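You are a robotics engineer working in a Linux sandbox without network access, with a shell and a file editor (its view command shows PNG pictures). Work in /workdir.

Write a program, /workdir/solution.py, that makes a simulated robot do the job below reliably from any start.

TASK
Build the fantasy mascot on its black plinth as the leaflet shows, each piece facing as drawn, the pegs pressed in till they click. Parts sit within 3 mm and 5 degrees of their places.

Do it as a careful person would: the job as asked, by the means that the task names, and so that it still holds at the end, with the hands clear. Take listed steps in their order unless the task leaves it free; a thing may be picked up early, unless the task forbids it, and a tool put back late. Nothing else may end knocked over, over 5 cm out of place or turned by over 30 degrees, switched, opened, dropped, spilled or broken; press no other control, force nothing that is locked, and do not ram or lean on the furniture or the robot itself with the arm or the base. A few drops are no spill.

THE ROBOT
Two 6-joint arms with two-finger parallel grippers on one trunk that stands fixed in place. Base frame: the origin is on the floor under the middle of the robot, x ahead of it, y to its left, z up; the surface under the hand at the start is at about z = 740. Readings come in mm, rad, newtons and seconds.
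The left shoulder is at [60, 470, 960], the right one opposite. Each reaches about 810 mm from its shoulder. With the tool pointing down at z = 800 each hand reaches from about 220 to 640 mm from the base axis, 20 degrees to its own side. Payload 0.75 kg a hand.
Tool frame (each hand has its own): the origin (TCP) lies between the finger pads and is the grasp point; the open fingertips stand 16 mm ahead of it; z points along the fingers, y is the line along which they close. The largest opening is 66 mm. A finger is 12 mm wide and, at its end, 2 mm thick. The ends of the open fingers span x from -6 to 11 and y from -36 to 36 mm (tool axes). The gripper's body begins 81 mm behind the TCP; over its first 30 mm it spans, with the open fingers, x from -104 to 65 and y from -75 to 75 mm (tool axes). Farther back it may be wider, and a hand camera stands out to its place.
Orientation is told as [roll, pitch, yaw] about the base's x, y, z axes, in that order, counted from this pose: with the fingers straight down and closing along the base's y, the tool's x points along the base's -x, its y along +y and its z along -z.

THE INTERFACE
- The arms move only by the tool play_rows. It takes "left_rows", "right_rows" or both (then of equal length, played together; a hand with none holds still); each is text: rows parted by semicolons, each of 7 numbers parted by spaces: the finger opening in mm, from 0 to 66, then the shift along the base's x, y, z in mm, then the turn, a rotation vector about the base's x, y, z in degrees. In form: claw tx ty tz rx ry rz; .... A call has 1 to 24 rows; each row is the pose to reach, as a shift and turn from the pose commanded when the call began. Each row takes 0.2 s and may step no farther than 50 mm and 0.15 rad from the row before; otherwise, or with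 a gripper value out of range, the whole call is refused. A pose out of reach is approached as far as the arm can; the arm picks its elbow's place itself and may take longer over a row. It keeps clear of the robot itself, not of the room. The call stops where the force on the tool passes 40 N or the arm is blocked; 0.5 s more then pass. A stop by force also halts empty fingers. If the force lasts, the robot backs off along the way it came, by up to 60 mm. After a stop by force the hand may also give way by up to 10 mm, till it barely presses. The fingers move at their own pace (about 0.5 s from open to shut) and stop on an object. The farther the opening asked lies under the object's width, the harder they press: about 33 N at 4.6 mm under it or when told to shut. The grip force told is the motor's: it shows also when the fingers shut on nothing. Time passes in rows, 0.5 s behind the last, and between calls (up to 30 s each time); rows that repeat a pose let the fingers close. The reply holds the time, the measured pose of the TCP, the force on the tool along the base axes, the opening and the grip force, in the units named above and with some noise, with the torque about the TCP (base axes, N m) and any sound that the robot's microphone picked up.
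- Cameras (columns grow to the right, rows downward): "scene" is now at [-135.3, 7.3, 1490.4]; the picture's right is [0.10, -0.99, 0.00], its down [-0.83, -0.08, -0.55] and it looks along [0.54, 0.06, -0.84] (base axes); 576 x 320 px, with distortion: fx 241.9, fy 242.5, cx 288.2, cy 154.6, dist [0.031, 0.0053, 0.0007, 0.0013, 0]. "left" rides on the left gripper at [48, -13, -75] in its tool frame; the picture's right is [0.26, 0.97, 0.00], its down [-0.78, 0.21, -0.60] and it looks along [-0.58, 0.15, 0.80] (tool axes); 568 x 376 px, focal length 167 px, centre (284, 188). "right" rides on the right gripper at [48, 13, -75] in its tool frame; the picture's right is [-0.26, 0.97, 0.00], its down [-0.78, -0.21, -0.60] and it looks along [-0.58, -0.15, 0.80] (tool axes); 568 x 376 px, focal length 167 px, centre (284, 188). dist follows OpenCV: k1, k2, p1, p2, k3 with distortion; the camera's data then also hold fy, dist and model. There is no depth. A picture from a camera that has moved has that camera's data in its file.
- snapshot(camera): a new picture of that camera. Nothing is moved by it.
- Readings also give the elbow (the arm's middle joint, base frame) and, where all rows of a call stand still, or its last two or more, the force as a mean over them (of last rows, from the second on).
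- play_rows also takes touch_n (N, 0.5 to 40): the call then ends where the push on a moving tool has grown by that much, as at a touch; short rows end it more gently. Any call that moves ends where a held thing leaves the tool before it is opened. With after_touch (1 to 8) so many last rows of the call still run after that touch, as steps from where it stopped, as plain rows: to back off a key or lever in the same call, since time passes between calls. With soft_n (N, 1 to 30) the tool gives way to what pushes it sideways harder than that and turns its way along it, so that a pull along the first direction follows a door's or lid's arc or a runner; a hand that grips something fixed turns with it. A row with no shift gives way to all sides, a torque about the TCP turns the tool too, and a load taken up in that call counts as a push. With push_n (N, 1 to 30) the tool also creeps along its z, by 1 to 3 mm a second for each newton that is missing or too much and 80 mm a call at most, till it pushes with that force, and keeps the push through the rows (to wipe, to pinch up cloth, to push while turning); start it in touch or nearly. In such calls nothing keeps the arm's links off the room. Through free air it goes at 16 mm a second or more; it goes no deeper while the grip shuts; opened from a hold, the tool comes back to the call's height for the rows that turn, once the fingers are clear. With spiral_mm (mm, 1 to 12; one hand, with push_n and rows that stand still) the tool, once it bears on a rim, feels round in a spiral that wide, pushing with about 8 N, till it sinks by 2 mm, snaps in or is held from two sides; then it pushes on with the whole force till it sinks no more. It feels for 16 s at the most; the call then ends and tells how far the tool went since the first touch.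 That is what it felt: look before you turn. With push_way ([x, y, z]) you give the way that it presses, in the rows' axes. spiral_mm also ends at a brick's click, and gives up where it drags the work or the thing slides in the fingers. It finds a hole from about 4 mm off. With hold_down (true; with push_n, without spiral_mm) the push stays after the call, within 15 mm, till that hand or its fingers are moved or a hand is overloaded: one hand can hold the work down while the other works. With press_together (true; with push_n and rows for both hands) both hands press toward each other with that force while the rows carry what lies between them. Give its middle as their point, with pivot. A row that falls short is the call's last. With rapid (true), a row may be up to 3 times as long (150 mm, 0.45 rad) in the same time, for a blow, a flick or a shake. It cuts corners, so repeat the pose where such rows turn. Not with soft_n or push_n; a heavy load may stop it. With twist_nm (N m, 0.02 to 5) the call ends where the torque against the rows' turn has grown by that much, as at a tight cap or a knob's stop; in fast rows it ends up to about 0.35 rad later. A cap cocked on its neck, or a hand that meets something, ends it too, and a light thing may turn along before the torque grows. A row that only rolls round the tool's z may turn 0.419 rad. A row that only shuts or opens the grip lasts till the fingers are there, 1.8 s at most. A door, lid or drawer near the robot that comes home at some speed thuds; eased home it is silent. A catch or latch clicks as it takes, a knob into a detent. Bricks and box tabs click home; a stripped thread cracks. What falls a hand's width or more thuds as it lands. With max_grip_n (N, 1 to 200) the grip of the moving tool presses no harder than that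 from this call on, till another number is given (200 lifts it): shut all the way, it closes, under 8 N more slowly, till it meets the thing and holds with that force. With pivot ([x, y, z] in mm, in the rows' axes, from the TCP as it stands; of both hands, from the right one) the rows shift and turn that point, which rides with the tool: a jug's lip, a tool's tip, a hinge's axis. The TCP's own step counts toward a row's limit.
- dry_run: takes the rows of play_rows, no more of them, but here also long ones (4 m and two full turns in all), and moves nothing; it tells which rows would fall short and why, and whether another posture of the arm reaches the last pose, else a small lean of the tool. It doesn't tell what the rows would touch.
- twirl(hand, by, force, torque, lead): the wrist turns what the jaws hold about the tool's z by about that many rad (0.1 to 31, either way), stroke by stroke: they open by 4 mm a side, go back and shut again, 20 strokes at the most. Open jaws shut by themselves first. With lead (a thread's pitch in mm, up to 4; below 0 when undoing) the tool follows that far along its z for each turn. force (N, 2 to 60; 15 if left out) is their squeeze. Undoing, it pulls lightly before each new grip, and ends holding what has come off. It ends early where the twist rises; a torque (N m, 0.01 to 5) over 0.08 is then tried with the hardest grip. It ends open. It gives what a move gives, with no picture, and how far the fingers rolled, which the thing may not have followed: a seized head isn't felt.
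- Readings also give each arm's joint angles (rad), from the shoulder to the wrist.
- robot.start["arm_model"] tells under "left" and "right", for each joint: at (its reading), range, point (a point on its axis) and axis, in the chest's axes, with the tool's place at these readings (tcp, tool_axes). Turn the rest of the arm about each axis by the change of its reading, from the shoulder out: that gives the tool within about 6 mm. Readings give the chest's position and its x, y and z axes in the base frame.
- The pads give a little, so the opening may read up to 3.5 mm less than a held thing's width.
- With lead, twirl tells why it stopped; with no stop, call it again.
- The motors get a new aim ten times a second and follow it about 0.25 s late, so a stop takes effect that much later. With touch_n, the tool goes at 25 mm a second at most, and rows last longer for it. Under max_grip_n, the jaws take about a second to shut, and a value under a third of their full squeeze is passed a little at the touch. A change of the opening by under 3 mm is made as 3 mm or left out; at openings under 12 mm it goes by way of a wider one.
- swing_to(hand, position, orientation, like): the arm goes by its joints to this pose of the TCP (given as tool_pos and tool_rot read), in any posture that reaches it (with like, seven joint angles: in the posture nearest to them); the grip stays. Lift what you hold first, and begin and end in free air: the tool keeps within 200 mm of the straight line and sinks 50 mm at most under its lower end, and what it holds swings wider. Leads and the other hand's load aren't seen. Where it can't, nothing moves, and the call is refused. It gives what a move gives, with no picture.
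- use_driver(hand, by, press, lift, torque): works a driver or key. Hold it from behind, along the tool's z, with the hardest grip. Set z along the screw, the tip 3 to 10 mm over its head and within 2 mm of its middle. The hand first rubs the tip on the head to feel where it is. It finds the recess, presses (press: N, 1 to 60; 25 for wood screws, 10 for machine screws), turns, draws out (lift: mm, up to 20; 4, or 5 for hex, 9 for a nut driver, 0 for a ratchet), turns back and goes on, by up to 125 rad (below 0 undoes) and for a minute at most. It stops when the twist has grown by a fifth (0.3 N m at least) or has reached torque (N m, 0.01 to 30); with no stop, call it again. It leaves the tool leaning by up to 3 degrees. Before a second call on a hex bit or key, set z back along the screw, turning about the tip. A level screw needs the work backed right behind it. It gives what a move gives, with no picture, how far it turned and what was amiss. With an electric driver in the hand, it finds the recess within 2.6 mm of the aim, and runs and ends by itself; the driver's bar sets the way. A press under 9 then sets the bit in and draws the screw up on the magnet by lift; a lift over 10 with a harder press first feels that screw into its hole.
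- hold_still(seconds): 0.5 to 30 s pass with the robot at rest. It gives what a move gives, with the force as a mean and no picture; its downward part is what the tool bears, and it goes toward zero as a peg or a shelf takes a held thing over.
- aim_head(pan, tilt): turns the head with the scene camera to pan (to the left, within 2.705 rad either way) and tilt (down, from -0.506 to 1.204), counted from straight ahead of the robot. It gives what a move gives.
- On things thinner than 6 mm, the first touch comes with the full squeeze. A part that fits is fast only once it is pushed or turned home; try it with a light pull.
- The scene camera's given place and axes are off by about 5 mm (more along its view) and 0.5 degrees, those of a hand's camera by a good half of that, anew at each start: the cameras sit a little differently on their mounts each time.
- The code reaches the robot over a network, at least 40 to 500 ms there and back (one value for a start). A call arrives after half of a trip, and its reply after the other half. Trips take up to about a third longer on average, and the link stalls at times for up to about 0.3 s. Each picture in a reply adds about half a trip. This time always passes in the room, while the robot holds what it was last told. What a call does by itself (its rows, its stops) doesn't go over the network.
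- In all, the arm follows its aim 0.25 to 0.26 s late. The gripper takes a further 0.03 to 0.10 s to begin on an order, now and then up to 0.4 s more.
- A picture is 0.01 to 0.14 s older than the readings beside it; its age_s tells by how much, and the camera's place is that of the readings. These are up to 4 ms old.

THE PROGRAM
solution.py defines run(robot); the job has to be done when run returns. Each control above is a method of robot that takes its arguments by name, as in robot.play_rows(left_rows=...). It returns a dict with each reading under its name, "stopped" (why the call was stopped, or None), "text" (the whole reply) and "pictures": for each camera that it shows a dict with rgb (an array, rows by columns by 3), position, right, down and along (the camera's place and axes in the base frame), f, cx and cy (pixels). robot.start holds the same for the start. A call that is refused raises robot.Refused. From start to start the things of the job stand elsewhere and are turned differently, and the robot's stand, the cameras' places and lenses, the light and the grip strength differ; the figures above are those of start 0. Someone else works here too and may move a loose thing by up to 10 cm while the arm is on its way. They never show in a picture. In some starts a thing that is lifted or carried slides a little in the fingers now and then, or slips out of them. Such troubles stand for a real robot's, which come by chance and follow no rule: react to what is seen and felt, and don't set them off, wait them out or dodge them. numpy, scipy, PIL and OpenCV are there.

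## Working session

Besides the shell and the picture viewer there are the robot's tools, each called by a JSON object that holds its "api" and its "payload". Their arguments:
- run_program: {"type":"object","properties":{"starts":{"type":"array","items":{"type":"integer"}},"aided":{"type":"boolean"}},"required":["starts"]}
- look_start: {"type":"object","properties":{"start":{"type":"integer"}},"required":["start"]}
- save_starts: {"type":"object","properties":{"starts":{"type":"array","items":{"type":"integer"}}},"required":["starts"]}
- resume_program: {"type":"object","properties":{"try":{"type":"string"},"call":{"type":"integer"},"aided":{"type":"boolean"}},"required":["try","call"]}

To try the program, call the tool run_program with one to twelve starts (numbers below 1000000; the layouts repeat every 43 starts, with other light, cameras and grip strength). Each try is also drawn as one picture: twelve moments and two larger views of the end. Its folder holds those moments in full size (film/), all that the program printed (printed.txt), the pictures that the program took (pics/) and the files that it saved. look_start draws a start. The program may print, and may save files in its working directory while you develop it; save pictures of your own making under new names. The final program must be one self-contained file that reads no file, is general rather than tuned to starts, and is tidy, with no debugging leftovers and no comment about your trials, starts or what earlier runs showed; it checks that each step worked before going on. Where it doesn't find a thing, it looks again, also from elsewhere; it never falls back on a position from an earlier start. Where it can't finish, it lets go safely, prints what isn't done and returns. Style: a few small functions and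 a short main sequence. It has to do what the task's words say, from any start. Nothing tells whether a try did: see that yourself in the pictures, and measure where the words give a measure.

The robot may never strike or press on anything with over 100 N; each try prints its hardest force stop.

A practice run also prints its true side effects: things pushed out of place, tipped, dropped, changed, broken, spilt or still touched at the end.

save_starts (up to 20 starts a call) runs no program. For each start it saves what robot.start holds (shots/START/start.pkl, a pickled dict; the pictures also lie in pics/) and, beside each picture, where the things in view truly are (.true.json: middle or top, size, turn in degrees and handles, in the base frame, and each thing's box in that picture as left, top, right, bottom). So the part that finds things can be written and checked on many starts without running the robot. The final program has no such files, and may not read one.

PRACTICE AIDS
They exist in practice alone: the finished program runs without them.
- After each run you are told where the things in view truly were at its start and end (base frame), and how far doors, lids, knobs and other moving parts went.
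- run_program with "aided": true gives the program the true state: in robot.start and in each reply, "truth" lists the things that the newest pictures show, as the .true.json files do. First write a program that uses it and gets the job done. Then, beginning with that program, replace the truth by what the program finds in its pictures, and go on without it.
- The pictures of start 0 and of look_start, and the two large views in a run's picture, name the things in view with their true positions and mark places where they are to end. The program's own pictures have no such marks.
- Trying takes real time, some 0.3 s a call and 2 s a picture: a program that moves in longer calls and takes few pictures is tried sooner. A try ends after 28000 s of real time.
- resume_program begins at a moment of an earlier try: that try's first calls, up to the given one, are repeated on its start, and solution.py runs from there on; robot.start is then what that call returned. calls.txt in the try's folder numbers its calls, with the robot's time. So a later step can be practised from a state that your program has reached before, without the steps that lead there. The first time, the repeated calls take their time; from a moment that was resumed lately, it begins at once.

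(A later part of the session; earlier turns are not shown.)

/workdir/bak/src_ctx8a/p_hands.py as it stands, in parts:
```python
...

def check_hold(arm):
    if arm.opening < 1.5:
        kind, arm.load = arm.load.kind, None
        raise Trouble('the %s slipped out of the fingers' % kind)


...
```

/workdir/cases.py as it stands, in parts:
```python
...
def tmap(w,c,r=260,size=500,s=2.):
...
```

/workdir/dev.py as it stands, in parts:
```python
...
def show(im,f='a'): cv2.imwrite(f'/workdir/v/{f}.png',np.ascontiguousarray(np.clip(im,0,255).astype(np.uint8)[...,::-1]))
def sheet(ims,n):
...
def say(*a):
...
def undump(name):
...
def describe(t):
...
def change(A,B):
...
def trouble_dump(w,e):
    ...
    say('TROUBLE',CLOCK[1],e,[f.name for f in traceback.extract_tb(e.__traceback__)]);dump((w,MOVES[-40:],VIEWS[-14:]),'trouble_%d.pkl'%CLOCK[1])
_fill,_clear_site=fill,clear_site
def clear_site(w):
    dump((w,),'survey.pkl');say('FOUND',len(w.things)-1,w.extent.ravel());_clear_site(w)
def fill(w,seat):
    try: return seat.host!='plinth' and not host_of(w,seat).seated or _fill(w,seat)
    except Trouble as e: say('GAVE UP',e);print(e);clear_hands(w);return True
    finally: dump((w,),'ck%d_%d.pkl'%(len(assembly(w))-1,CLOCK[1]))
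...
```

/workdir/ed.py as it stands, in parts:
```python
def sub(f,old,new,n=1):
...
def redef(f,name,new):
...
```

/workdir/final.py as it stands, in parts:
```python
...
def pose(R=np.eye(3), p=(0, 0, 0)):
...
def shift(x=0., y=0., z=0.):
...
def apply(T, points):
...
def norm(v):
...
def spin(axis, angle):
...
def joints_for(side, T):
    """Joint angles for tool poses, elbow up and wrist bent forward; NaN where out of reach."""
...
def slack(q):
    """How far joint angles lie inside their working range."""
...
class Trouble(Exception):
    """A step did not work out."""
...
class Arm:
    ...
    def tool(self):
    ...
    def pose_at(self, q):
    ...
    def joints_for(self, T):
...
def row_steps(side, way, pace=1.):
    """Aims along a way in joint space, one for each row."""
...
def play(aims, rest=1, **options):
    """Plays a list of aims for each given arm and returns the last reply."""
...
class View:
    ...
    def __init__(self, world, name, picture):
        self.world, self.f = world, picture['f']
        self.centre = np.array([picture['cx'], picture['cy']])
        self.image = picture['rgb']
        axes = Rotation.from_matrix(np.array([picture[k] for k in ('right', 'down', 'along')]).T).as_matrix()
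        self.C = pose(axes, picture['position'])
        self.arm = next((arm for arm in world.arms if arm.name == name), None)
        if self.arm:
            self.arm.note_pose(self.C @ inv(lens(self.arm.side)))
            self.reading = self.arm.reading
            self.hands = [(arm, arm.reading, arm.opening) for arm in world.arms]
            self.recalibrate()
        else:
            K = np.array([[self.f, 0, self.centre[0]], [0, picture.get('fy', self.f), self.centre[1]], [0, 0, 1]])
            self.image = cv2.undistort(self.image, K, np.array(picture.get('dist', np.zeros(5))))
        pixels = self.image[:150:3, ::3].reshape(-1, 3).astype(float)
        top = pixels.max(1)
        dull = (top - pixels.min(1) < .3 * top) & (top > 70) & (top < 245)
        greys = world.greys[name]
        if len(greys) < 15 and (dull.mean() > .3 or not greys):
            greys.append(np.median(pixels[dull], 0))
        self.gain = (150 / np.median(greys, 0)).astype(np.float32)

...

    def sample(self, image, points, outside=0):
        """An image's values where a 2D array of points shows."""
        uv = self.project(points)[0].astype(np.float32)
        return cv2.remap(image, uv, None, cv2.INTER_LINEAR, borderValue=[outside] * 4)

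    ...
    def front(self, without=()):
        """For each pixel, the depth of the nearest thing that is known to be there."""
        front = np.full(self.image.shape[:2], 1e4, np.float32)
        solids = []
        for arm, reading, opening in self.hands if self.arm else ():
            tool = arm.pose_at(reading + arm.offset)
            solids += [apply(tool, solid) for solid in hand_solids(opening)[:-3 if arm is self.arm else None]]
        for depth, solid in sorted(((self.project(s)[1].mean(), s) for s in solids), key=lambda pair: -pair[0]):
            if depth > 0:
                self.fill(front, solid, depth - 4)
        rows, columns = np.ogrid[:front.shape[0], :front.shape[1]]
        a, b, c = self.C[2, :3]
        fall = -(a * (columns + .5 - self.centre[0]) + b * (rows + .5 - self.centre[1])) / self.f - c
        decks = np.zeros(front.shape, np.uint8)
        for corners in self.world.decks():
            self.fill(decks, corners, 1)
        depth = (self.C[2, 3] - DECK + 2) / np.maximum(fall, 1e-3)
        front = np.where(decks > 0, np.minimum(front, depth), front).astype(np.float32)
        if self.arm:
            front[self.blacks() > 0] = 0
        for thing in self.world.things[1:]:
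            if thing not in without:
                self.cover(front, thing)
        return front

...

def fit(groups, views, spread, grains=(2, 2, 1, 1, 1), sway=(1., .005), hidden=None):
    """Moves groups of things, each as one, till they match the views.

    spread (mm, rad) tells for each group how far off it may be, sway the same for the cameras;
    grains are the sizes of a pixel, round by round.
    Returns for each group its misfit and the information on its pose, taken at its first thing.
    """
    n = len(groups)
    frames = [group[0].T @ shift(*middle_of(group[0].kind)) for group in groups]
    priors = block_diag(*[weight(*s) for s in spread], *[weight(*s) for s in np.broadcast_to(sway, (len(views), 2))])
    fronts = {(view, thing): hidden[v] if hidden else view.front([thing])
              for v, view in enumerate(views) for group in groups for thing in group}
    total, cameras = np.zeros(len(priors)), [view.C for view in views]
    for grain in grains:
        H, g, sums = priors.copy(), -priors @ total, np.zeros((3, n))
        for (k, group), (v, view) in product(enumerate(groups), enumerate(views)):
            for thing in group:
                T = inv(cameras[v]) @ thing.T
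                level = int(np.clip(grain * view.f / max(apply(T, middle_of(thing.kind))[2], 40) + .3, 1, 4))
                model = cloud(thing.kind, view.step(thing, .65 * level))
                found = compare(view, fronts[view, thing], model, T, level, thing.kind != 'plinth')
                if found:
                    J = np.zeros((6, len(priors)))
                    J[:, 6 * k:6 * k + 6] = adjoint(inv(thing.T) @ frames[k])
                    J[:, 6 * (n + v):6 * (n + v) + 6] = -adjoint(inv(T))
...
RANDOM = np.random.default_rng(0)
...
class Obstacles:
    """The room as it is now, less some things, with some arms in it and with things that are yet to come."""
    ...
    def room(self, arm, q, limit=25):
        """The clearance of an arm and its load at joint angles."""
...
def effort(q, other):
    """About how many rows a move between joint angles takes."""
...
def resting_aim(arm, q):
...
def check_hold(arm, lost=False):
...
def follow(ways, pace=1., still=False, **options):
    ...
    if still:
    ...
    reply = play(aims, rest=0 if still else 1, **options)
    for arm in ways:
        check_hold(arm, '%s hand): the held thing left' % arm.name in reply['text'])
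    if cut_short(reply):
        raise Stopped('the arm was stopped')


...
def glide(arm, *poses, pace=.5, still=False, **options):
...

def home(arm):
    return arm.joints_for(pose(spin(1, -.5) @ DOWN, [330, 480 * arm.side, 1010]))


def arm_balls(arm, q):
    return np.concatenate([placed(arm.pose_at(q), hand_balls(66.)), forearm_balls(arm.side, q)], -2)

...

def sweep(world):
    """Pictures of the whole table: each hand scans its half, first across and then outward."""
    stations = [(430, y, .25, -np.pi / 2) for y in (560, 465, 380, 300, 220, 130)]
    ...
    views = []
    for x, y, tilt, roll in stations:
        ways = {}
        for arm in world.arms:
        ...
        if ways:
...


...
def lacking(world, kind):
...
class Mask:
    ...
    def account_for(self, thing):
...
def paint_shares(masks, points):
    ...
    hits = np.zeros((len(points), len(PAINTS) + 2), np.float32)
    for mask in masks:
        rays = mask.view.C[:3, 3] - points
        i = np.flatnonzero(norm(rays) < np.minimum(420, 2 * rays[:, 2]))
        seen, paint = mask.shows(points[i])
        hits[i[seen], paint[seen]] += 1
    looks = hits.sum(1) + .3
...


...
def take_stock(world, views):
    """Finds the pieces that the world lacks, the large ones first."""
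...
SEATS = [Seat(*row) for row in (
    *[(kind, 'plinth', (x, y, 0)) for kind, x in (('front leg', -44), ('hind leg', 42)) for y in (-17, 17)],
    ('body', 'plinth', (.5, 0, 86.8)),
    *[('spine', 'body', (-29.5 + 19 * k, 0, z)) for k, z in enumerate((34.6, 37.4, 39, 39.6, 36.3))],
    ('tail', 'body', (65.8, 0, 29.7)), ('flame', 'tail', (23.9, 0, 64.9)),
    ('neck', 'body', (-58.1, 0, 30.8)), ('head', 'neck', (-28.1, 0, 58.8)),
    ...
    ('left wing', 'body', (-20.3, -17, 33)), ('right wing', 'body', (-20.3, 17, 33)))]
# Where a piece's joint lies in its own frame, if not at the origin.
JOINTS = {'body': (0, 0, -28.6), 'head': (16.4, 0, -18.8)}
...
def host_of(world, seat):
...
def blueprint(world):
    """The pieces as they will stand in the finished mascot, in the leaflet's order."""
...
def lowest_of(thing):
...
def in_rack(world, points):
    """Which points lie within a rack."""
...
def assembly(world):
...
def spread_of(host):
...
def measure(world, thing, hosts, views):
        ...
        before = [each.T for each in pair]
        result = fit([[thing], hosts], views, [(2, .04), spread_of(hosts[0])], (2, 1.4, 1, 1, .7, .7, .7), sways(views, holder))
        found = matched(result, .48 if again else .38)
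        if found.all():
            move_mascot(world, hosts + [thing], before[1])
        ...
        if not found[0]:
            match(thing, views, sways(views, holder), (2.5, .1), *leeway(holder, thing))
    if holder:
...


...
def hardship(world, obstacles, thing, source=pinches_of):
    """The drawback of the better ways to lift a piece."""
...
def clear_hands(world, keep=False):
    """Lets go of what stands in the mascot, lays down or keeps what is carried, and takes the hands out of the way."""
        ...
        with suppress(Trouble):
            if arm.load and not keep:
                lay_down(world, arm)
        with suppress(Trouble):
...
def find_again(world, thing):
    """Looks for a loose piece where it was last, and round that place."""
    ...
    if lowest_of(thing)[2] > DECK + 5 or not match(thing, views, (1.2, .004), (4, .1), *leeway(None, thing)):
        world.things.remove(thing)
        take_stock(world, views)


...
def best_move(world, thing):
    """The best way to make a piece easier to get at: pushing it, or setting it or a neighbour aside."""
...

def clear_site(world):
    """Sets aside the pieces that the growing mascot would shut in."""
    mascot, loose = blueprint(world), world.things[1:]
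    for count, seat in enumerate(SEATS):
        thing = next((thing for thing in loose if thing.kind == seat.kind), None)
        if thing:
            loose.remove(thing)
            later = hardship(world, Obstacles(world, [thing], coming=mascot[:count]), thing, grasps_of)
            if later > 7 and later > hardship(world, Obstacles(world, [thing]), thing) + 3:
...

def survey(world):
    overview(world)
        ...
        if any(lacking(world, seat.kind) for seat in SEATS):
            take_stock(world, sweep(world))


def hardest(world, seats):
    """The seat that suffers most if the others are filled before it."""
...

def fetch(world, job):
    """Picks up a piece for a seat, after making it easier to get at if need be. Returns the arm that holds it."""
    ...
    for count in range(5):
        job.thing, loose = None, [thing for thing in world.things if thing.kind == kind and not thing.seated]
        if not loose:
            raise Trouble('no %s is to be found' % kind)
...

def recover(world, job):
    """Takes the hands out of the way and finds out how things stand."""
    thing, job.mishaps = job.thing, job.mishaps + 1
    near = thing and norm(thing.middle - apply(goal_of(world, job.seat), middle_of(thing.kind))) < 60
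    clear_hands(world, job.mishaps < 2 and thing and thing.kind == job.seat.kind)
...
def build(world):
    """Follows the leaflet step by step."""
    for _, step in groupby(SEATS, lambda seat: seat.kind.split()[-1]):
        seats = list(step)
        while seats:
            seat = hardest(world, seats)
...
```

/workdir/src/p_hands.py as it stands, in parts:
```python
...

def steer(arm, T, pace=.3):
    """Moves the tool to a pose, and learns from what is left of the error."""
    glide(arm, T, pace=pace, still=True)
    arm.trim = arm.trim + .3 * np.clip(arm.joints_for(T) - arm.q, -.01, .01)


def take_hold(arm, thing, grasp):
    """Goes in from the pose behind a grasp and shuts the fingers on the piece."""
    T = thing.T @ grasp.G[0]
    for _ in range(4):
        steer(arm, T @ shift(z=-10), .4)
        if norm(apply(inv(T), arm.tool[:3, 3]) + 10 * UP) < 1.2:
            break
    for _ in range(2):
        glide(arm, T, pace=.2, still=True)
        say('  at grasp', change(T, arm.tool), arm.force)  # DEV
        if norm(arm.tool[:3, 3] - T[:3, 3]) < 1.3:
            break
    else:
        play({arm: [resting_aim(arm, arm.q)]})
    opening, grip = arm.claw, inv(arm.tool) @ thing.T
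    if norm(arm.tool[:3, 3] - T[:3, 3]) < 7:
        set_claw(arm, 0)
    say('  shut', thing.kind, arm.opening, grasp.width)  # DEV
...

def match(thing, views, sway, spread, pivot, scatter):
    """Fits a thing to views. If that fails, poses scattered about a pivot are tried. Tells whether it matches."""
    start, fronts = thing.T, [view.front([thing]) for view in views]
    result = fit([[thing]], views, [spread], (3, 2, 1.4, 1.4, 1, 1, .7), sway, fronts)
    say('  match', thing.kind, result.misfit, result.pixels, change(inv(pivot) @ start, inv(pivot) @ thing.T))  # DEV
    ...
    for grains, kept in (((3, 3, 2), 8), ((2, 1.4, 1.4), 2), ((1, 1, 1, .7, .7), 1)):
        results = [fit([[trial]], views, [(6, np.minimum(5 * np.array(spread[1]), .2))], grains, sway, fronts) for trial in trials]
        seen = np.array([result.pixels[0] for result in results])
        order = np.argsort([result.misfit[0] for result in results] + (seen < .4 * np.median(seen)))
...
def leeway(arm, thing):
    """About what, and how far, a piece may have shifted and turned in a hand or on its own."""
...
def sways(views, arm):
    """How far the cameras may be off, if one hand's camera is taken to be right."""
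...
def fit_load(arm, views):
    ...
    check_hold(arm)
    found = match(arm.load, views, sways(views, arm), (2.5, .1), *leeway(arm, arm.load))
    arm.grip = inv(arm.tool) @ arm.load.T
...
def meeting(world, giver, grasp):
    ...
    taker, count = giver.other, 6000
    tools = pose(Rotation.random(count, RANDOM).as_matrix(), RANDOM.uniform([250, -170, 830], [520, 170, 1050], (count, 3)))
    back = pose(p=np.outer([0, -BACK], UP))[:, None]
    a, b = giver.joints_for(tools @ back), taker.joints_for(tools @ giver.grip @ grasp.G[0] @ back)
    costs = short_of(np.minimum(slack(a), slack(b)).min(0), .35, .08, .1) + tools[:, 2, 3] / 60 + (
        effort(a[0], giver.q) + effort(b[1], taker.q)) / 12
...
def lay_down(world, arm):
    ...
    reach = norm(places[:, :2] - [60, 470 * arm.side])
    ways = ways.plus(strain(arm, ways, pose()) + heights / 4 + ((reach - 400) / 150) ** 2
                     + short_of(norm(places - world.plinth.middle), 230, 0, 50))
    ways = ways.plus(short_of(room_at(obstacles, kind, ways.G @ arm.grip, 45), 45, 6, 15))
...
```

```bash
cd /workdir && cp -r src bak/src_ctx12a && cat ed.py && cat > e.py <<'E'
from ed import *
# drift of the holding hand between pictures
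sub('h_view','''    def sample(self, image, points, outside=0):''','''    def drift(self, arm):
        """The move that takes what a hand holds now back to where it was in this picture."""
        return next((arm.pose_at(reading + arm.offset) @ inv(arm.tool) for each, reading, _ in self.hands if each is arm), pose())

    def sample(self, image, points, outside=0):''')
sub('h_view',"self.arm = next((arm for arm in world.arms if arm.name == name), None)\n","self.arm, self.hands = next((arm for arm in world.arms if arm.name == name), None), []\n")
sub('h_view',"in self.hands if self.arm else ():","in self.hands:")
sub('h_view',"sway=(1., .005), hidden=None):","sway=(1., .005), hidden=None, holder=None):")
sub('h_view',"""    grains are the sizes of a pixel, round by round.
""","""    grains are the sizes of a pixel, round by round. The first group rides with the holder, if one is given.
""")
sub('h_view',"                T = inv(cameras[v]) @ thing.T\n","                T = inv(cameras[v]) @ view.drift(None if k else holder) @ thing.T\n")
sub('p_hands','''def match(thing, views, sway, spread, pivot, scatter):''','''def match(thing, views, sway, spread, pivot, scatter, holder=None):''')
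sub('p_hands',"(3, 2, 1.4, 1.4, 1, 1, .7), sway, fronts)","(3, 2, 1.4, 1.4, 1, 1, .7), sway, fronts, holder)")
sub('p_hands',"""        results = [fit([[trial]], views, [(6, np.minimum(5 * np.array(spread[1]), .2))], grains, sway, fronts) for trial in trials]
""","""        results = [fit([[trial]], views, [(6, np.minimum(5 * np.array(spread[1]), .2))], grains, sway, fronts, holder)
                   for trial in trials]
""")
sub('p_hands',"(2.5, .1), *leeway(arm, arm.load))","(2.5, .1), *leeway(arm, arm.load), arm)")
sub('q_seat',"""        result = fit([[thing], hosts], views, [(2, .04), spread_of(hosts[0])], (2, 1.4, 1, 1, .7, .7, .7), sways(views, holder))
""","""        result = fit([[thing], hosts], views, [(2, .04), spread_of(hosts[0])], (2, 1.4, 1, 1, .7, .7, .7),
                     sways(views, holder), holder=holder)
""")
sub('q_seat',"(2.5, .1), *leeway(holder, thing))","(2.5, .1), *leeway(holder, thing), holder)")
# steering
redef('p_hands','steer','''def steer(arm, T, pace=.3):
    """Moves the tool to a pose, and learns from what is left of the error."""
    glide(arm, T, pace=pace, still=True)
    arm.trim = arm.trim + min(.35, 2 / norm(T[:3, 3] - arm.tool[:3, 3])) * (arm.joints_for(T) - arm.q)
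''')
sub('p_hands','''    T = thing.T @ grasp.G[0]
    for _ in range(4):
        steer(arm, T @ shift(z=-10), .4)
        if norm(apply(inv(T), arm.tool[:3, 3]) + 10 * UP) < 1.2:
            break
    for _ in range(2):
        glide(arm, T, pace=.2, still=True)
        say('  at grasp', change(T, arm.tool), arm.force)  # DEV
        if norm(arm.tool[:3, 3] - T[:3, 3]) < 1.3:
            break
    else:
        play({arm: [resting_aim(arm, arm.q)]})
    opening, grip = arm.claw, inv(arm.tool) @ thing.T
    if norm(arm.tool[:3, 3] - T[:3, 3]) < 7:
''','''    def error(back):
        return norm(apply(inv(thing.T @ grasp.G[0]), arm.tool[:3, 3]) + back * UP)

    for _ in range(4):
        steer(arm, thing.T @ grasp.G[0] @ shift(z=-10), .4)
        if error(10) < 1.2:
            break
    for _ in range(2):
        glide(arm, thing.T @ grasp.G[0], pace=.2, still=True)
        say('  at grasp', change(thing.T @ grasp.G[0], arm.tool), arm.force)  # DEV
        if error(0) < 1.3:
            break
    else:
        play({arm: [resting_aim(arm, arm.q)]})
    opening, grip = arm.claw, inv(arm.tool) @ thing.T
    if error(0) < 7:
''')
E
python3 e.py; grep -n "check_hold" src/*.py
```

```text
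def sub(f,old,new,n=1):
    p='/workdir/src/'+f+'.py';s=open(p).read()
    assert s.count(old)>=1,('missing',f,old[:60])
    assert n==0 or s.count(old)==n,('count',f,s.count(old),old[:60])
    open(p,'w').write(s.replace(old,new))
def redef(f,name,new):
    import re
    p='/workdir/src/'+f+'.py';s=open(p).read()
    m=re.search(r'^def %s\(.*?(?=\n\n\n|\n*\Z)'%name,s,re.S|re.M);assert m,(f,name)
    open(p,'w').write(s[:m.start()]+new.strip('\n')+s[m.end():])
src/k_move.py:137:def check_hold(arm, lost=False):
src/k_move.py:153:        check_hold(arm, '%s hand): the held thing left' % arm.name in reply['text'])
src/p_hands.py:99:    check_hold(arm)
src/q_seat.py:170:        check_hold(arm)
```

```bash
cd /workdir && cat > e.py <<'E'
from ed import *
redef('k_move','check_hold','''def check_hold(arm):
    if arm.opening < 1.5:
        raise Trouble('the %s has slid to the end of the fingers' % arm.load.kind)
''')
sub('k_move','''    for arm in ways:
        check_hold(arm, '%s hand): the held thing left' % arm.name in reply['text'])
''','''    for arm in next(iter(ways)).world.arms:
        if arm.load and '%s hand): the held thing left' % arm.name in reply['text']:
            kind, arm.load = arm.load.kind, None
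            raise Trouble('the %s slipped out of the fingers' % kind)
''')
redef('k_move','route','''def peril(places):
    """The drawback of carrying a piece high up or near the table's edges."""
    x, y, z = np.moveaxis(places, -1, 0)
    return np.maximum(z - TABLE - 60, 0) / 100 + (np.maximum(370 - x, 0) / 60) ** 2 + (np.maximum(np.abs(y) - 450, 0) / 60) ** 2


def subdivided(ways):
    steps = np.linspace(ways[:, :-1], ways[:, 1:], 4, endpoint=False, axis=2)
    return np.concatenate([steps.reshape(len(ways), -1, ways.shape[-1]), ways[:, -1:]], 1)


def carrying(arm, ways):
    """The ways and their likes on which the load goes in straight lines, the safest for the load first."""
    ways, count = subdivided(ways), len(ways)
    lifts = RANDOM.uniform(0, 1, (count, 1, 1)) * RANDOM.uniform([-50, -50, 0], [70, 50, 160], (count, 4, 3))
    tips = subdivided(arm.pose_at(ways[0, [0, 0, -1, -1]])[:, :3, 3] + lifts * np.c_[[0, 1, 1, 0]])
    bent = ways.copy()
    for _ in range(8):
        bent[:, 1:-1, :3] = arm.joints_for(pose(arm.pose_at(bent)[..., :3, :3], tips))[:, 1:-1, :3]
    ways = np.r_[ways, bent[(slack(bent[:, 1:-1]) > -.03).all(1)]]
    costs = effort(ways[:, 1:], ways[:, :-1]) * (1 + 2 * peril(arm.pose_at((ways[:, 1:] + ways[:, :-1]) / 2)[..., :3, 3]))
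    return ways[costs.sum(1).argsort()]


def route(obstacles, arm, goal):
    """A free way in joint space: straight, over the top, or by a random detour. None if there is none."""
    start, rise = arm.q, np.array([0, -1., 0, 0, 0, 0])
    ends = obstacles.room(arm, np.array([start, goal]))
    ways = [[start, start + a * rise, goal + b * rise, goal] for a, b in product((0, .1, .22, .4, .7), repeat=2)]
    for _ in range(150):
        a, b = RANDOM.normal(size=(2, 6)) * [.2, .2, .2, .5, .4, .5] * RANDOM.uniform(.2, 1.3)
        ways.append([start, np.clip(start + a + .15 * rise, LOWEST, HIGHEST),
                     np.clip(goal + b + .15 * rise, LOWEST, HIGHEST), goal])
    ways = np.array(ways)
    for way in carrying(arm, ways) if arm.load else ways[effort(ways[:, 1:], ways[:, :-1]).sum(1).argsort()]:
        for pace in (1.5, .25):
            steps = row_steps(arm.side, way, pace)
            tips = arm.pose_at(np.r_[[start], steps])[:, :3, 3]
            gone = np.cumsum(norm(np.diff(tips, axis=0)))
            needed = np.minimum(20, np.minimum(ends[0] + .2 * gone, ends[1] + .2 * (gone[-1] - gone)) - 4)
            if (obstacles.room(arm, steps) < needed).any():
                break
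        else:
            return way
''')
redef('k_move','home','''def home(arm):
    """Joint angles at which an arm is out of the way; with a load it stays low over the table."""
    places = [[420, 380 * arm.side, z] for z in (850, 900, 950)] + [[330, 480 * arm.side, 1010]]
    q = arm.joints_for(pose(spin(1, -.5) @ DOWN, places))
    return q[np.r_[Obstacles(arm.world, [arm.load]).room(arm, q[:-1]) > 24, True].argmax() if arm.load else -1]
''')
sub('p_hands',"+ tools[:, 2, 3] / 60 + (","+ 1.5 * peril(tools[:, :3, 3]) + (")
sub('p_hands',"RANDOM.uniform([250, -170, 830], [520, 170, 1050], (count, 3))","RANDOM.uniform([290, -190, 810], [520, 190, 1020], (count, 3))")
sub('p_hands',"+ heights / 4 + ((reach - 400) / 150) ** 2\n","+ heights / 4 + ((reach - 400) / 150) ** 2 + peril(places) / 2\n")
sub('r_free',"            if arm.load and not keep:\n","            if arm.load and not (keep and arm.opening > 1.5):\n")
sub('m_search','''                for mask in masks:
                    mask.account_for(thing)
''','''                for mask in masks:
                    mask.account_for(thing)
    if len(world.things) > len(SEATS):
        world.clutter = world.clutter[:0]
''')
E
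python3 e.py; cat > t.py <<'E'
from dev import *
for f in ['runs/043_start43/trouble_569.pkl','runs/043_start48/trouble_563.pkl','runs/043_start48/trouble_2858.pkl']:
    w,M,V=undump(f)
    name,way,aim,q,off,trim,still,load,t=M[-1]
    a=[a for a in w.arms if a.name==name][0]
    th=min([t for t in w.things if t.kind==load],key=lambda t:norm(t.middle-a.tool[:3,3]));a.load=th;a.reading=way[0]-a.offset;th.T=a.tool@a.grip
    for k in range(3):
        t0=time.time();r=route(Obstacles(w,[th],[a.other]),a,way[-1]);st=row_steps(a.side,r)
        print(len(st),len(row_steps(a.side,way)),'%.1f s'%(time.time()-t0),a.pose_at(r)[:,:3,3].round().astype(int).tolist())
    print(a.pose_at(home(a))[:3,3],slack(home(a)))
E
python3 t.py
```

```text
22 29 0.3 s [[405, 9, 893], [405, 10, 896], [404, 11, 899], [403, 12, 902], [403, 12, 905], [413, 17, 894], [413, 11, 878], [436, 29, 873], [445, 32, 861], [444, 31, 860], [444, 30, 858], [443, 29, 857], [443, 28, 856]]
18 29 0.1 s [[405, 9, 893], [405, 9, 893], [405, 9, 894], [404, 9, 895], [404, 9, 896], [414, 13, 886], [424, 18, 877], [434, 22, 867], [446, 29, 861], [445, 30, 860], [444, 29, 858], [443, 28, 857], [443, 28, 856]]
22 29 0.2 s [[405, 9, 893], [405, 9, 893], [405, 10, 893], [405, 10, 894], [405, 10, 894], [415, 14, 885], [425, 20, 877], [437, 28, 869], [444, 31, 860], [443, 29, 858], [443, 28, 857], [443, 28, 856], [443, 28, 856]]
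[ 420. -380.  900.] 0.16865705082134014
20 21 0.5 s [[446, -332, 818], [449, -329, 825], [452, -327, 832], [455, -324, 839], [458, -322, 846], [468, -244, 876], [478, -166, 906], [487, -89, 934], [497, -11, 963], [495, -10, 956], [492, -10, 950], [489, -9, 943], [486, -9, 936]]
20 21 0.3 s [[446, -332, 818], [443, -333, 823], [440, -334, 829], [438, -334, 834], [435, -335, 839], [449, -252, 869], [463, -169, 899], [479, -85, 930], [496, 1, 965], [493, -1, 958], [491, -4, 950], [489, -6, 943], [486, -9, 936]]
20 21 0.5 s [[446, -332, 818], [447, -333, 825], [447, -334, 831], [448, -335, 837], [449, -336, 844], [455, -258, 870], [461, -180, 897], [467, -102, 924], [473, -25, 951], [476, -21, 947], [480, -17, 944], [483, -13, 940], [486, -9, 936]]
[ 420. -380.  850.] -0.004442366321739999
22 24 0.7 s [[613, -223, 852], [610, -220, 868], [608, -217, 885], [605, -213, 901], [602, -210, 918], [542, -223, 900], [483, -235, 884], [426, -247, 868], [368, -259, 852], [364, -249, 849], [360, -239, 846], [355, -230, 843], [351, -220, 841]]
22 24 0.6 s [[613, -223, 852], [614, -224, 857], [616, -225, 863], [617, -225, 869], [619, -226, 874], [555, -228, 872], [492, -228, 870], [430, -229, 868], [368, -229, 867], [364, -227, 860], [360, -225, 854], [356, -222, 847], [351, -220, 841]]
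23 24 1.3 s [[613, -223, 852], [619, -226, 866], [624, -229, 880], [628, -233, 894], [633, -236, 908], [551, -238, 893], [483, -235, 883], [416, -233, 873], [349, -230, 864], [350, -227, 858], [350, -225, 852], [351, -222, 847], [351, -220, 841]]
[ 420. -380.  900.] 0.16822490233470805
```

```bash
cd /workdir && cat > e.py <<'E'
from ed import *
sub('k_move',"[[420, 380 * arm.side, z] for z in (850, 900, 950)]","[[450, 380 * arm.side, z] for z in (850, 900, 950)]")
redef('r_free','clear_site','''def clear_site(world):
    """Moves the pieces that would be hard to get at when their turn comes, while the mascot is not yet in the way."""
    for (count, seat), _ in product(enumerate(SEATS), range(4)):
        gone = [thing for thing in world.things if thing.kind in [seat.kind for seat in SEATS[:count + 1]]]
        for thing in [thing for thing in gone if thing.kind == seat.kind and SEATS[count - 1].kind != seat.kind]:
            obstacles = Obstacles(world, [other for other in gone if other is thing or other.kind != seat.kind],
                                  coming=blueprint(world)[:count + STOCK.get(seat.kind, 1) - 1])
''')
E
echo skip
```

```text
skip
```

```bash
cd /workdir && cat > e.py <<'E'
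from ed import *
sub('k_move',"[[420, 380 * arm.side, z] for z in (850, 900, 950)]","[[450, 380 * arm.side, z] for z in (850, 900, 950)]") if '[[420, 380' in open('src/k_move.py').read() else 0
redef('r_free','clear_site','''def hardest_piece(world, step):
    """Of the pieces for a step, the one that will be hardest to get at when its turn comes, and how hard."""
    kinds = [seat.kind for seat in SEATS]
    gone = [thing for thing in world.things if thing.kind in kinds[:SEATS.index(step[0])]]
    coming = blueprint(world)[:SEATS.index(step[-1])]
    things = {thing: hardship(world, Obstacles(world, gone + [thing], coming=coming), thing, grasps_of)
              for thing in world.things if thing.kind in [seat.kind for seat in step]}
    return max(things.items(), key=lambda pair: pair[1], default=(None, 0))


def clear_site(world):
    """Moves the pieces that are hard to get at, while the mascot is not yet in the way."""
    for step in STEPS:
        for _ in range(4 + len(step)):
            thing, later = hardest_piece(world, step)
            cost, moved, deed = best_move(world, thing) if later > 7 else (np.inf, None, None)
            say('SITE', describe(thing), later, cost, deed and (deed.func.__name__, deed.args[1].name, moved.kind)) if later > 7 else 0  # DEV
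            if cost > later + 2:
                break
            try:
                deed()
            except (Trouble, ValueError):
                trouble_dump(world, sys.exc_info()[1])  # DEV
                clear_hands(world)
                with suppress(Trouble, ValueError):
                    find_again(world, moved)
''')
sub('o_plan',"# Where a piece's joint lies","STEPS = [list(step) for _, step in groupby(SEATS, lambda seat: seat.kind.split()[-1])]\n# Where a piece's joint lies")
sub('s_main',"""    for _, step in groupby(SEATS, lambda seat: seat.kind.split()[-1]):
        seats = list(step)
""","""    for step in STEPS:
        seats = list(step)
""")
sub('r_free',"""        world.things.remove(thing)
        take_stock(world, views)
""","""        world.things = [other for other in world.things if other is not thing]
        take_stock(world, views)
""")
E
python3 e.py; cat > t.py <<'E'
from dev import *
import dev
dev.say=lambda *a:0
for f in sys.argv[1:]:
    w=undump(f'runs/{f}/survey.pkl')[0];w.clutter=w.clutter[:0];t0=time.time()
    for step in STEPS:
        thing,later=hardest_piece(w,step)
        if later>5:
            cost,moved,deed=best_move(w,thing) if later>7 else (np.inf,None,None)
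            print(f,describe(thing),'later %.1f cost %.1f'%(later,cost),deed and (deed.func.__name__, deed.args[1].name, moved.kind),flush=True)
    print(f,'%.0f s'%(time.time()-t0))
E
(python3 t.py 043_start43 043_start48 041_start12 041_start5 041_start17 041_start21 > o1.txt 2>&1 &) ; python3 t.py 016_start8 016_start39 017_start9 017_start19 017_start29 017_start32 > o2.txt 2>&1; sleep 20; cat o1.txt o2.txt
```

```text
043_start43 hind leg [609.2 -36.5 748.4] yaw -95 tilt 88 low 738.3 later 18.6 cost 5.2 ('push', 'right', 'hind leg')
043_start43 tail [589.5  55.2 747.5] yaw 88 tilt 93 low 738.9 later 6.1 cost inf None
043_start43 right wing [ 663.7 -234.6  746.3] yaw 179 tilt 112 low 739.0 later 30.0 cost 4.1 ('push', 'right', 'right wing')
043_start43 43 s
043_start48 spine [ 446.1 -236.9  771. ] yaw 90 tilt 1 low 749.1 later 8.6 cost 7.8 ('set_aside', 'right', 'spine')
043_start48 right horn [ 652.  -239.3  746.3] yaw -28 tilt 84 low 739.5 later 30.0 cost 34.6 ('set_aside', 'right', 'right wing')
043_start48 32 s
041_start12 hind leg [708.4 328.8 754.2] yaw -4 tilt 89 low 744.1 later 12.8 cost 4.2 ('push', 'left', 'hind leg')
041_start12 left ear [617.3 -54.2 752.5] yaw 140 tilt 102 low 746.4 later 30.0 cost 10.2 ('push', 'right', 'left ear')
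041_start12 right wing [640.7  15.4 752.7] yaw -129 tilt 112 low 745.4 later 30.0 cost 33.2 ('push', 'left', 'right wing')
041_start12 48 s
041_start5 spine [ 445.9 -236.7  770.4] yaw 90 tilt 0 low 748.4 later 7.6 cost 7.8 ('set_aside', 'right', 'spine')
041_start5 right horn [ 651.7 -239.1  745. ] yaw -28 tilt 84 low 738.1 later 30.0 cost 34.6 ('set_aside', 'right', 'right wing')
041_start5 30 s
041_start17 tail [590.2 333.6 750. ] yaw -19 tilt 95 low 741.0 later 11.7 cost 3.7 ('push', 'left', 'tail')
041_start17 left wing [623.9 -76.2 745.2] yaw -31 tilt 75 low 741.1 later 30.0 cost 17.8 ('push', 'right', 'left wing')
041_start17 42 s
041_start21 hind leg [662.2 125.2 749.4] yaw -43 tilt 89 low 739.3 later 30.0 cost 22.7 ('push', 'left', 'hind leg')
041_start21 spine [ 394.3 -282.6  771.7] yaw 90 tilt 1 low 749.8 later 5.3 cost inf None
041_start21 tail [645.4 178.  748. ] yaw 170 tilt 92 low 739.3 later 11.8 cost 6.6 ('push', 'left', 'tail')
041_start21 left ear [373.7 -58.7 747.5] yaw -116 tilt 109 low 741.5 later 15.3 cost 8.0 ('set_aside', 'right', 'left ear')
041_start21 right wing [592.2 -99.4 747.6] yaw -153 tilt 112 low 740.3 later 30.0 cost 7.5 ('push', 'right', 'right wing')
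041_start21 46 s
016_start8 spine [ 297.6 -344.1  770.7] yaw -1 tilt 0 low 748.8 later 8.7 cost 8.4 ('set_aside', 'right', 'spine')
016_start8 left ear [193.1 -21.6 744.9] yaw -24 tilt 101 low 738.7 later 9.9 cost 4.5 ('push', 'right', 'left ear')
016_start8 right wing [ 531.2 -221.2  747.3] yaw 131 tilt 112 low 740.0 later 8.1 cost 4.3 ('push', 'right', 'right wing')
016_start8 68 s
016_start39 spine [ 284.4 -284.6  770.6] yaw -0 tilt 1 low 748.6 later 13.4 cost 8.4 ('set_aside', 'right', 'spine')
016_start39 left ear [215.7  45.1 745.2] yaw -111 tilt 103 low 739.1 later 5.0 cost inf None
016_start39 left wing [ 517.1 -197.3  743.9] yaw -48 tilt 75 low 739.9 later 9.6 cost 3.9 ('push', 'right', 'left wing')
016_start39 15 s
017_start9 front leg [335.8 262.4 746.3] yaw -7 tilt 90 low 737.2 later 11.0 cost 3.3 ('push', 'left', 'front leg')
017_start9 spine [ 361.3 -277.1  768. ] yaw 2 tilt 0 low 746.0 later 30.0 cost 7.8 ('set_aside', 'right', 'spine')
017_start9 flame [540.8  -5.9 744.6] yaw -108 tilt 93 low 737.2 later 30.0 cost 5.0 ('push', 'right', 'flame')
017_start9 right wing [ 572.9 -313.8  746.3] yaw 149 tilt 112 low 739.0 later 30.0 cost 2.7 ('push', 'right', 'right wing')
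017_start9 98 s
017_start19 hind leg [638.6 167.7 751.3] yaw 165 tilt 89 low 736.1 later 12.2 cost 3.7 ('push', 'left', 'hind leg')
017_start19 left wing [ 626.2 -179.4  745.3] yaw 114 tilt 75 low 741.2 later 6.0 cost inf None
017_start19 30 s
017_start29 hind leg [611.9 154.7 750.1] yaw 129 tilt 88 low 740.0 later 5.7 cost inf None
017_start29 spine [ 401.  -339.3  770. ] yaw 8 tilt 1 low 748.1 later 7.7 cost 8.3 ('set_aside', 'right', 'spine')
017_start29 right ear [ 598.  -230.3  744.5] yaw 85 tilt 103 low 738.4 later 30.0 cost 16.1 ('push', 'right', 'right ear')
017_start29 30 s
017_start32 spine [ 395.3 -194.9  768.6] yaw 89 tilt 0 low 746.6 later 30.0 cost 7.8 ('set_aside', 'right', 'spine')
017_start32 left wing [ 601.7 -340.1  752.6] yaw 9 tilt 78 low 734.0 later 30.0 cost 10.5 ('set_aside', 'right', 'left wing')
017_start32 55 s
```

```bash
cd /workdir && cat > e.py <<'E'
from ed import *
redef('r_free','hardest_piece','''def hardest_piece(world, step):
    """Of the pieces for a step, the one that will be hardest to get at when its turn comes, and how hard."""
    earlier, coming = [seat.kind for seat in SEATS[:SEATS.index(step[0])]], blueprint(world)[:SEATS.index(step[-1])]
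    found = []
    for thing in world.things:
        if any(seat.kind == thing.kind for seat in step):
            gone = [other for other in world.things if other.kind in earlier + [thing.kind]]
            found.append((thing, hardship(world, Obstacles(world, gone, coming=coming), thing, grasps_of)))
    return max(found, key=lambda pair: pair[1], default=(None, 0))
''')
E
python3 e.py; cat > t.py <<'E'
from cases import *
import dev
dev.say=lambda *a:0
ims=[]
for f in sys.argv[1:]:
    w=undump(f'runs/{f}/survey.pkl')[0];w.clutter=w.clutter[:0];t0=time.time()
    thing,later=hardest_piece(w,STEPS[2]);print(f,describe(thing),later)
    if later>7: ims.append(tmap(w,thing.middle,170,380))
if ims: show(sheet(ims,3))
E
python3 t.py 043_start43 043_start48 041_start12 041_start5 041_start17 041_start21 016_start8 016_start39 017_start9 017_start19 017_start29 017_start32
```

```text
043_start43 spine [ 377.  -185.3  770.7] yaw -94 tilt 1 low 748.7 2.802607023416854
043_start48 spine [ 445.5 -196.   771.2] yaw -90 tilt 0 low 749.2 6.903124430626963
041_start12 spine [ 496.2 -165.2  775.9] yaw -93 tilt 0 low 753.9 0.44170513526845484
041_start5 spine [ 445.8 -195.7  770.2] yaw -89 tilt 1 low 748.3 3.8325872115302015
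041_start17 spine [393.3 -96.  772. ] yaw -90 tilt 0 low 750.1 4.118732633879872
041_start21 spine [ 395.8 -328.4  772.1] yaw -0 tilt 0 low 750.1 3.445074362218625
016_start8 spine [ 297.6 -344.1  770.7] yaw -1 tilt 0 low 748.8 8.705011385579153
016_start39 spine [ 284.4 -284.6  770.6] yaw -0 tilt 1 low 748.6 9.473960230348105
017_start9 spine [ 361.3 -277.1  768. ] yaw 2 tilt 0 low 746.0 30.0
017_start19 spine [ 349.4 -275.5  770.7] yaw -1 tilt 1 low 748.7 3.5361899042196754
017_start29 spine [ 401.  -339.3  770. ] yaw 8 tilt 1 low 748.1 7.738328217551665
017_start32 spine [ 396.5 -241.2  766.8] yaw -1 tilt 1 low 744.8 3.5248383059158925
```

```bash
cd /workdir && cat > e.py <<'E'
from ed import *
sub('r_free',"        if any(seat.kind == thing.kind for seat in step):\n","        if any(seat.kind == thing.kind for seat in step) and not in_rack(world, lowest_of(thing)):\n")
sub('l_survey','''def sweep(world):
    """Pictures of the whole table: each hand scans its half, first across and then outward."""''','''def sweep(world, spread=0):
    """Pictures of the whole table: each hand scans its half, first across and then outward."""''')
sub('l_survey',"""    for x, y, tilt, roll in stations:
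""","""    for x, y, tilt, roll in stations + RANDOM.uniform([-1, 0, -.003, -.01], [1, 1, .003, .01], (len(stations), 4)) * spread:
""")
sub('s_main','''    for _ in range(2):
        if any(lacking(world, seat.kind) for seat in SEATS):
            take_stock(world, sweep(world))
''','''    search(world)
''')
sub('s_main','''def survey(world):''','''def search(world):
    """Sweeps the table, from other places each time, till no piece is lacking."""
    for spread in (10, 40, 60):
        if len(world.things) <= len(SEATS):
            take_stock(world, sweep(world, spread))


def survey(world):''')
sub('s_main','''        take_stock(world, sweep(world))


def pressed_home''','''        search(world)


def pressed_home''')
sub('s_main','''                recover(world, job)
    raise''','''                recover(world, job)
            if not job.thing and not loose_of(world, seat.kind):
                raise Trouble('no %s is to be found' % seat.kind) from None
    raise''')
sub('s_main','''        job.thing, loose = None, [thing for thing in world.things if thing.kind == kind and not thing.seated]
''','''        job.thing, loose = None, loose_of(world, kind)
''')
sub('s_main','''def fetch(world, job):''','''def loose_of(world, kind):
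    return [thing for thing in world.things if thing.kind == kind and not thing.seated]


def fetch(world, job):''')
E
python3 e.py; python3 - <<'E'
s=open('/workdir/dev.py').read()
s=s.replace("""_fill,_clear_site=fill,clear_site
""","""_fill,_clear_site,_hardest=fill,clear_site,hardest
def hardest(w,seats):
    try: return _hardest(w,seats)
    except StopIteration: return seats[0]
""").replace("try: return seat.host!='plinth' and not host_of(w,seat).seated or _fill(w,seat)","try: return seat.host!='plinth' and not any(t.seated and t.kind==seat.host for t in w.things) or seat.kind=='body' and len(assembly(w))<5 or _fill(w,seat)")
open('/workdir/dev.py','w').write(s)
E
python3 build.py && cat solution.py && python3 -c "
from dev import *
print(STEPS[0])"
```

```text
2795 lines; undefined set() unused {'_', 'Seat'} long 5
import sys; sys.path.insert(0,"/workdir")
from dev import full as run
[Seat(kind='front leg', host='plinth', place=(-44, -17, 0)), Seat(kind='front leg', host='plinth', place=(-44, 17, 0)), Seat(kind='hind leg', host='plinth', place=(42, -17, 0)), Seat(kind='hind leg', host='plinth', place=(42, 17, 0))]
```

{"api": "run_program", "payload": {"starts": [44,45]}}

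```text
start 44: the program ran to its end; ended at 3012 s after 1361 calls; force stops 0; side effects: none; picture: runs/044_start44/film.png
truly, at the start (base frame, mm): mascot plinth middle [465.0, 30.0, 751.0], turned -90.0 degrees; mascot body middle [340.0, 197.0, 773.0], turned -91.0 degrees; front leg middle [656.0, 377.0, 749.0], turned -98.0 degrees; front leg middle [436.0, 433.0, 749.0], turned 158.0 degrees; big hind leg middle [561.0, 148.0, 750.0], turned -73.0 degrees; big hind leg middle [401.0, 496.0, 750.0], turned -152.0 degrees; back spine middle [390.0, -145.0, 771.0], turned -90.0 degrees; back spine middle [390.0, -187.0, 771.0], turned 90.0 degrees; back spine middle [391.0, -232.0, 771.0], turned 0.0 degrees; back spine middle [390.0, -277.0, 771.0], turned -90.0 degrees; back spine middle [390.0, -319.0, 771.0], turned 90.0 degrees; ruffed neck middle [554.0, 459.0, 757.0], turned -152.0 degrees; curved tail middle [666.0, 308.0, 748.0], turned 146.0 degrees; left wing middle [604.0, -135.0, 757.0], turned 90.0 degrees; right wing middle [645.0, -304.0, 747.0], turned 151.0 degrees; mascot head middle [337.0, 457.0, 761.0], turned -87.0 degrees
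truly, at the end (base frame, mm): mascot plinth middle [465.0, 29.0, 751.0], turned -90.0 degrees; mascot body middle [465.0, 29.0, 853.0], turned -90.0 degrees; front leg middle [448.0, 77.0, 791.0], turned -89.0 degrees; big hind leg middle [448.0, -10.0, 791.0], turned -91.0 degrees; big hind leg middle [482.0, -10.0, 791.0], turned -90.0 degrees; back spine middle [464.0, -17.0, 892.0], turned -90.0 degrees; back spine middle [465.0, 59.0, 891.0], turned -90.0 degrees; back spine middle [464.0, 2.0, 896.0], turned -92.0 degrees; back spine middle [465.0, 21.0, 895.0], turned -90.0 degrees; back spine middle [465.0, 40.0, 893.0], turned -90.0 degrees; ruffed neck middle [465.0, 92.0, 896.0], turned -90.0 degrees; curved tail middle [464.0, -50.0, 907.0], turned -89.0 degrees; left wing middle [432.0, 33.0, 919.0], turned -91.0 degrees; right wing middle [497.0, 33.0, 919.0], turned -91.0 degrees; mascot head middle [465.0, 114.0, 940.0], turned -91.0 degrees; tail flame middle [464.0, -62.0, 966.0], turned -89.0 degrees

start 45: the program ran to its end; ended at 3813 s after 1921 calls; force stops 0; side effects: none; picture: runs/044_start45/film.png
truly, at the start (base frame, mm): mascot plinth middle [412.0, -34.0, 751.0], turned -90.0 degrees; mascot body middle [296.0, 195.0, 773.0], turned -94.0 degrees; front leg middle [548.0, 127.0, 749.0], turned -72.0 degrees; front leg middle [292.0, 31.0, 749.0], turned 63.0 degrees; big hind leg middle [540.0, 52.0, 750.0], turned -66.0 degrees; big hind leg middle [561.0, -25.0, 750.0], turned 73.0 degrees; back spine middle [318.0, -193.0, 771.0], turned -102.0 degrees; back spine middle [309.0, -233.0, 771.0], turned 78.0 degrees; back spine middle [301.0, -278.0, 771.0], turned -12.0 degrees; back spine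 middle [291.0, -322.0, 771.0], turned -102.0 degrees; back spine middle [282.0, -362.0, 771.0], turned 78.0 degrees; ruffed neck middle [614.0, 309.0, 757.0], turned -31.0 degrees; curved tail middle [508.0, 420.0, 748.0], turned 66.0 degrees; left wing middle [343.0, -426.0, 744.0], turned 64.0 degrees; right wing middle [544.0, -116.0, 747.0], turned 178.0 degrees; mascot head middle [272.0, 330.0, 761.0], turned 5.0 degrees
truly, at the end (base frame, mm): mascot plinth middle [411.0, -32.0, 751.0], turned -92.0 degrees; mascot body middle [410.0, -33.0, 853.0], turned -92.0 degrees; front leg middle [429.0, 16.0, 791.0], turned -91.0 degrees; front leg middle [395.0, 17.0, 791.0], turned -91.0 degrees; big hind leg middle [427.0, -72.0, 791.0], turned -92.0 degrees; big hind leg middle [393.0, -71.0, 791.0], turned -91.0 degrees; back spine middle [410.0, -60.0, 896.0], turned -93.0 degrees; back spine middle [411.0, -3.0, 891.0], turned -93.0 degrees; back spine middle [409.0, -79.0, 892.0], turned -95.0 degrees; back spine middle [411.0, -22.0, 893.0], turned -92.0 degrees; ruffed neck middle [412.0, 30.0, 896.0], turned -93.0 degrees; curved tail middle [408.0, -111.0, 907.0], turned -92.0 degrees; left wing middle [378.0, -27.0, 919.0], turned -92.0 degrees; right wing middle [444.0, -29.0, 919.0], turned -92.0 degrees; mascot head middle [414.0, 53.0, 940.0], turned -93.0 degrees; tail flame middle [408.0, -123.0, 966.0], turned -91.0 degrees
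no left horn is to be found
no right ear is to be found
```

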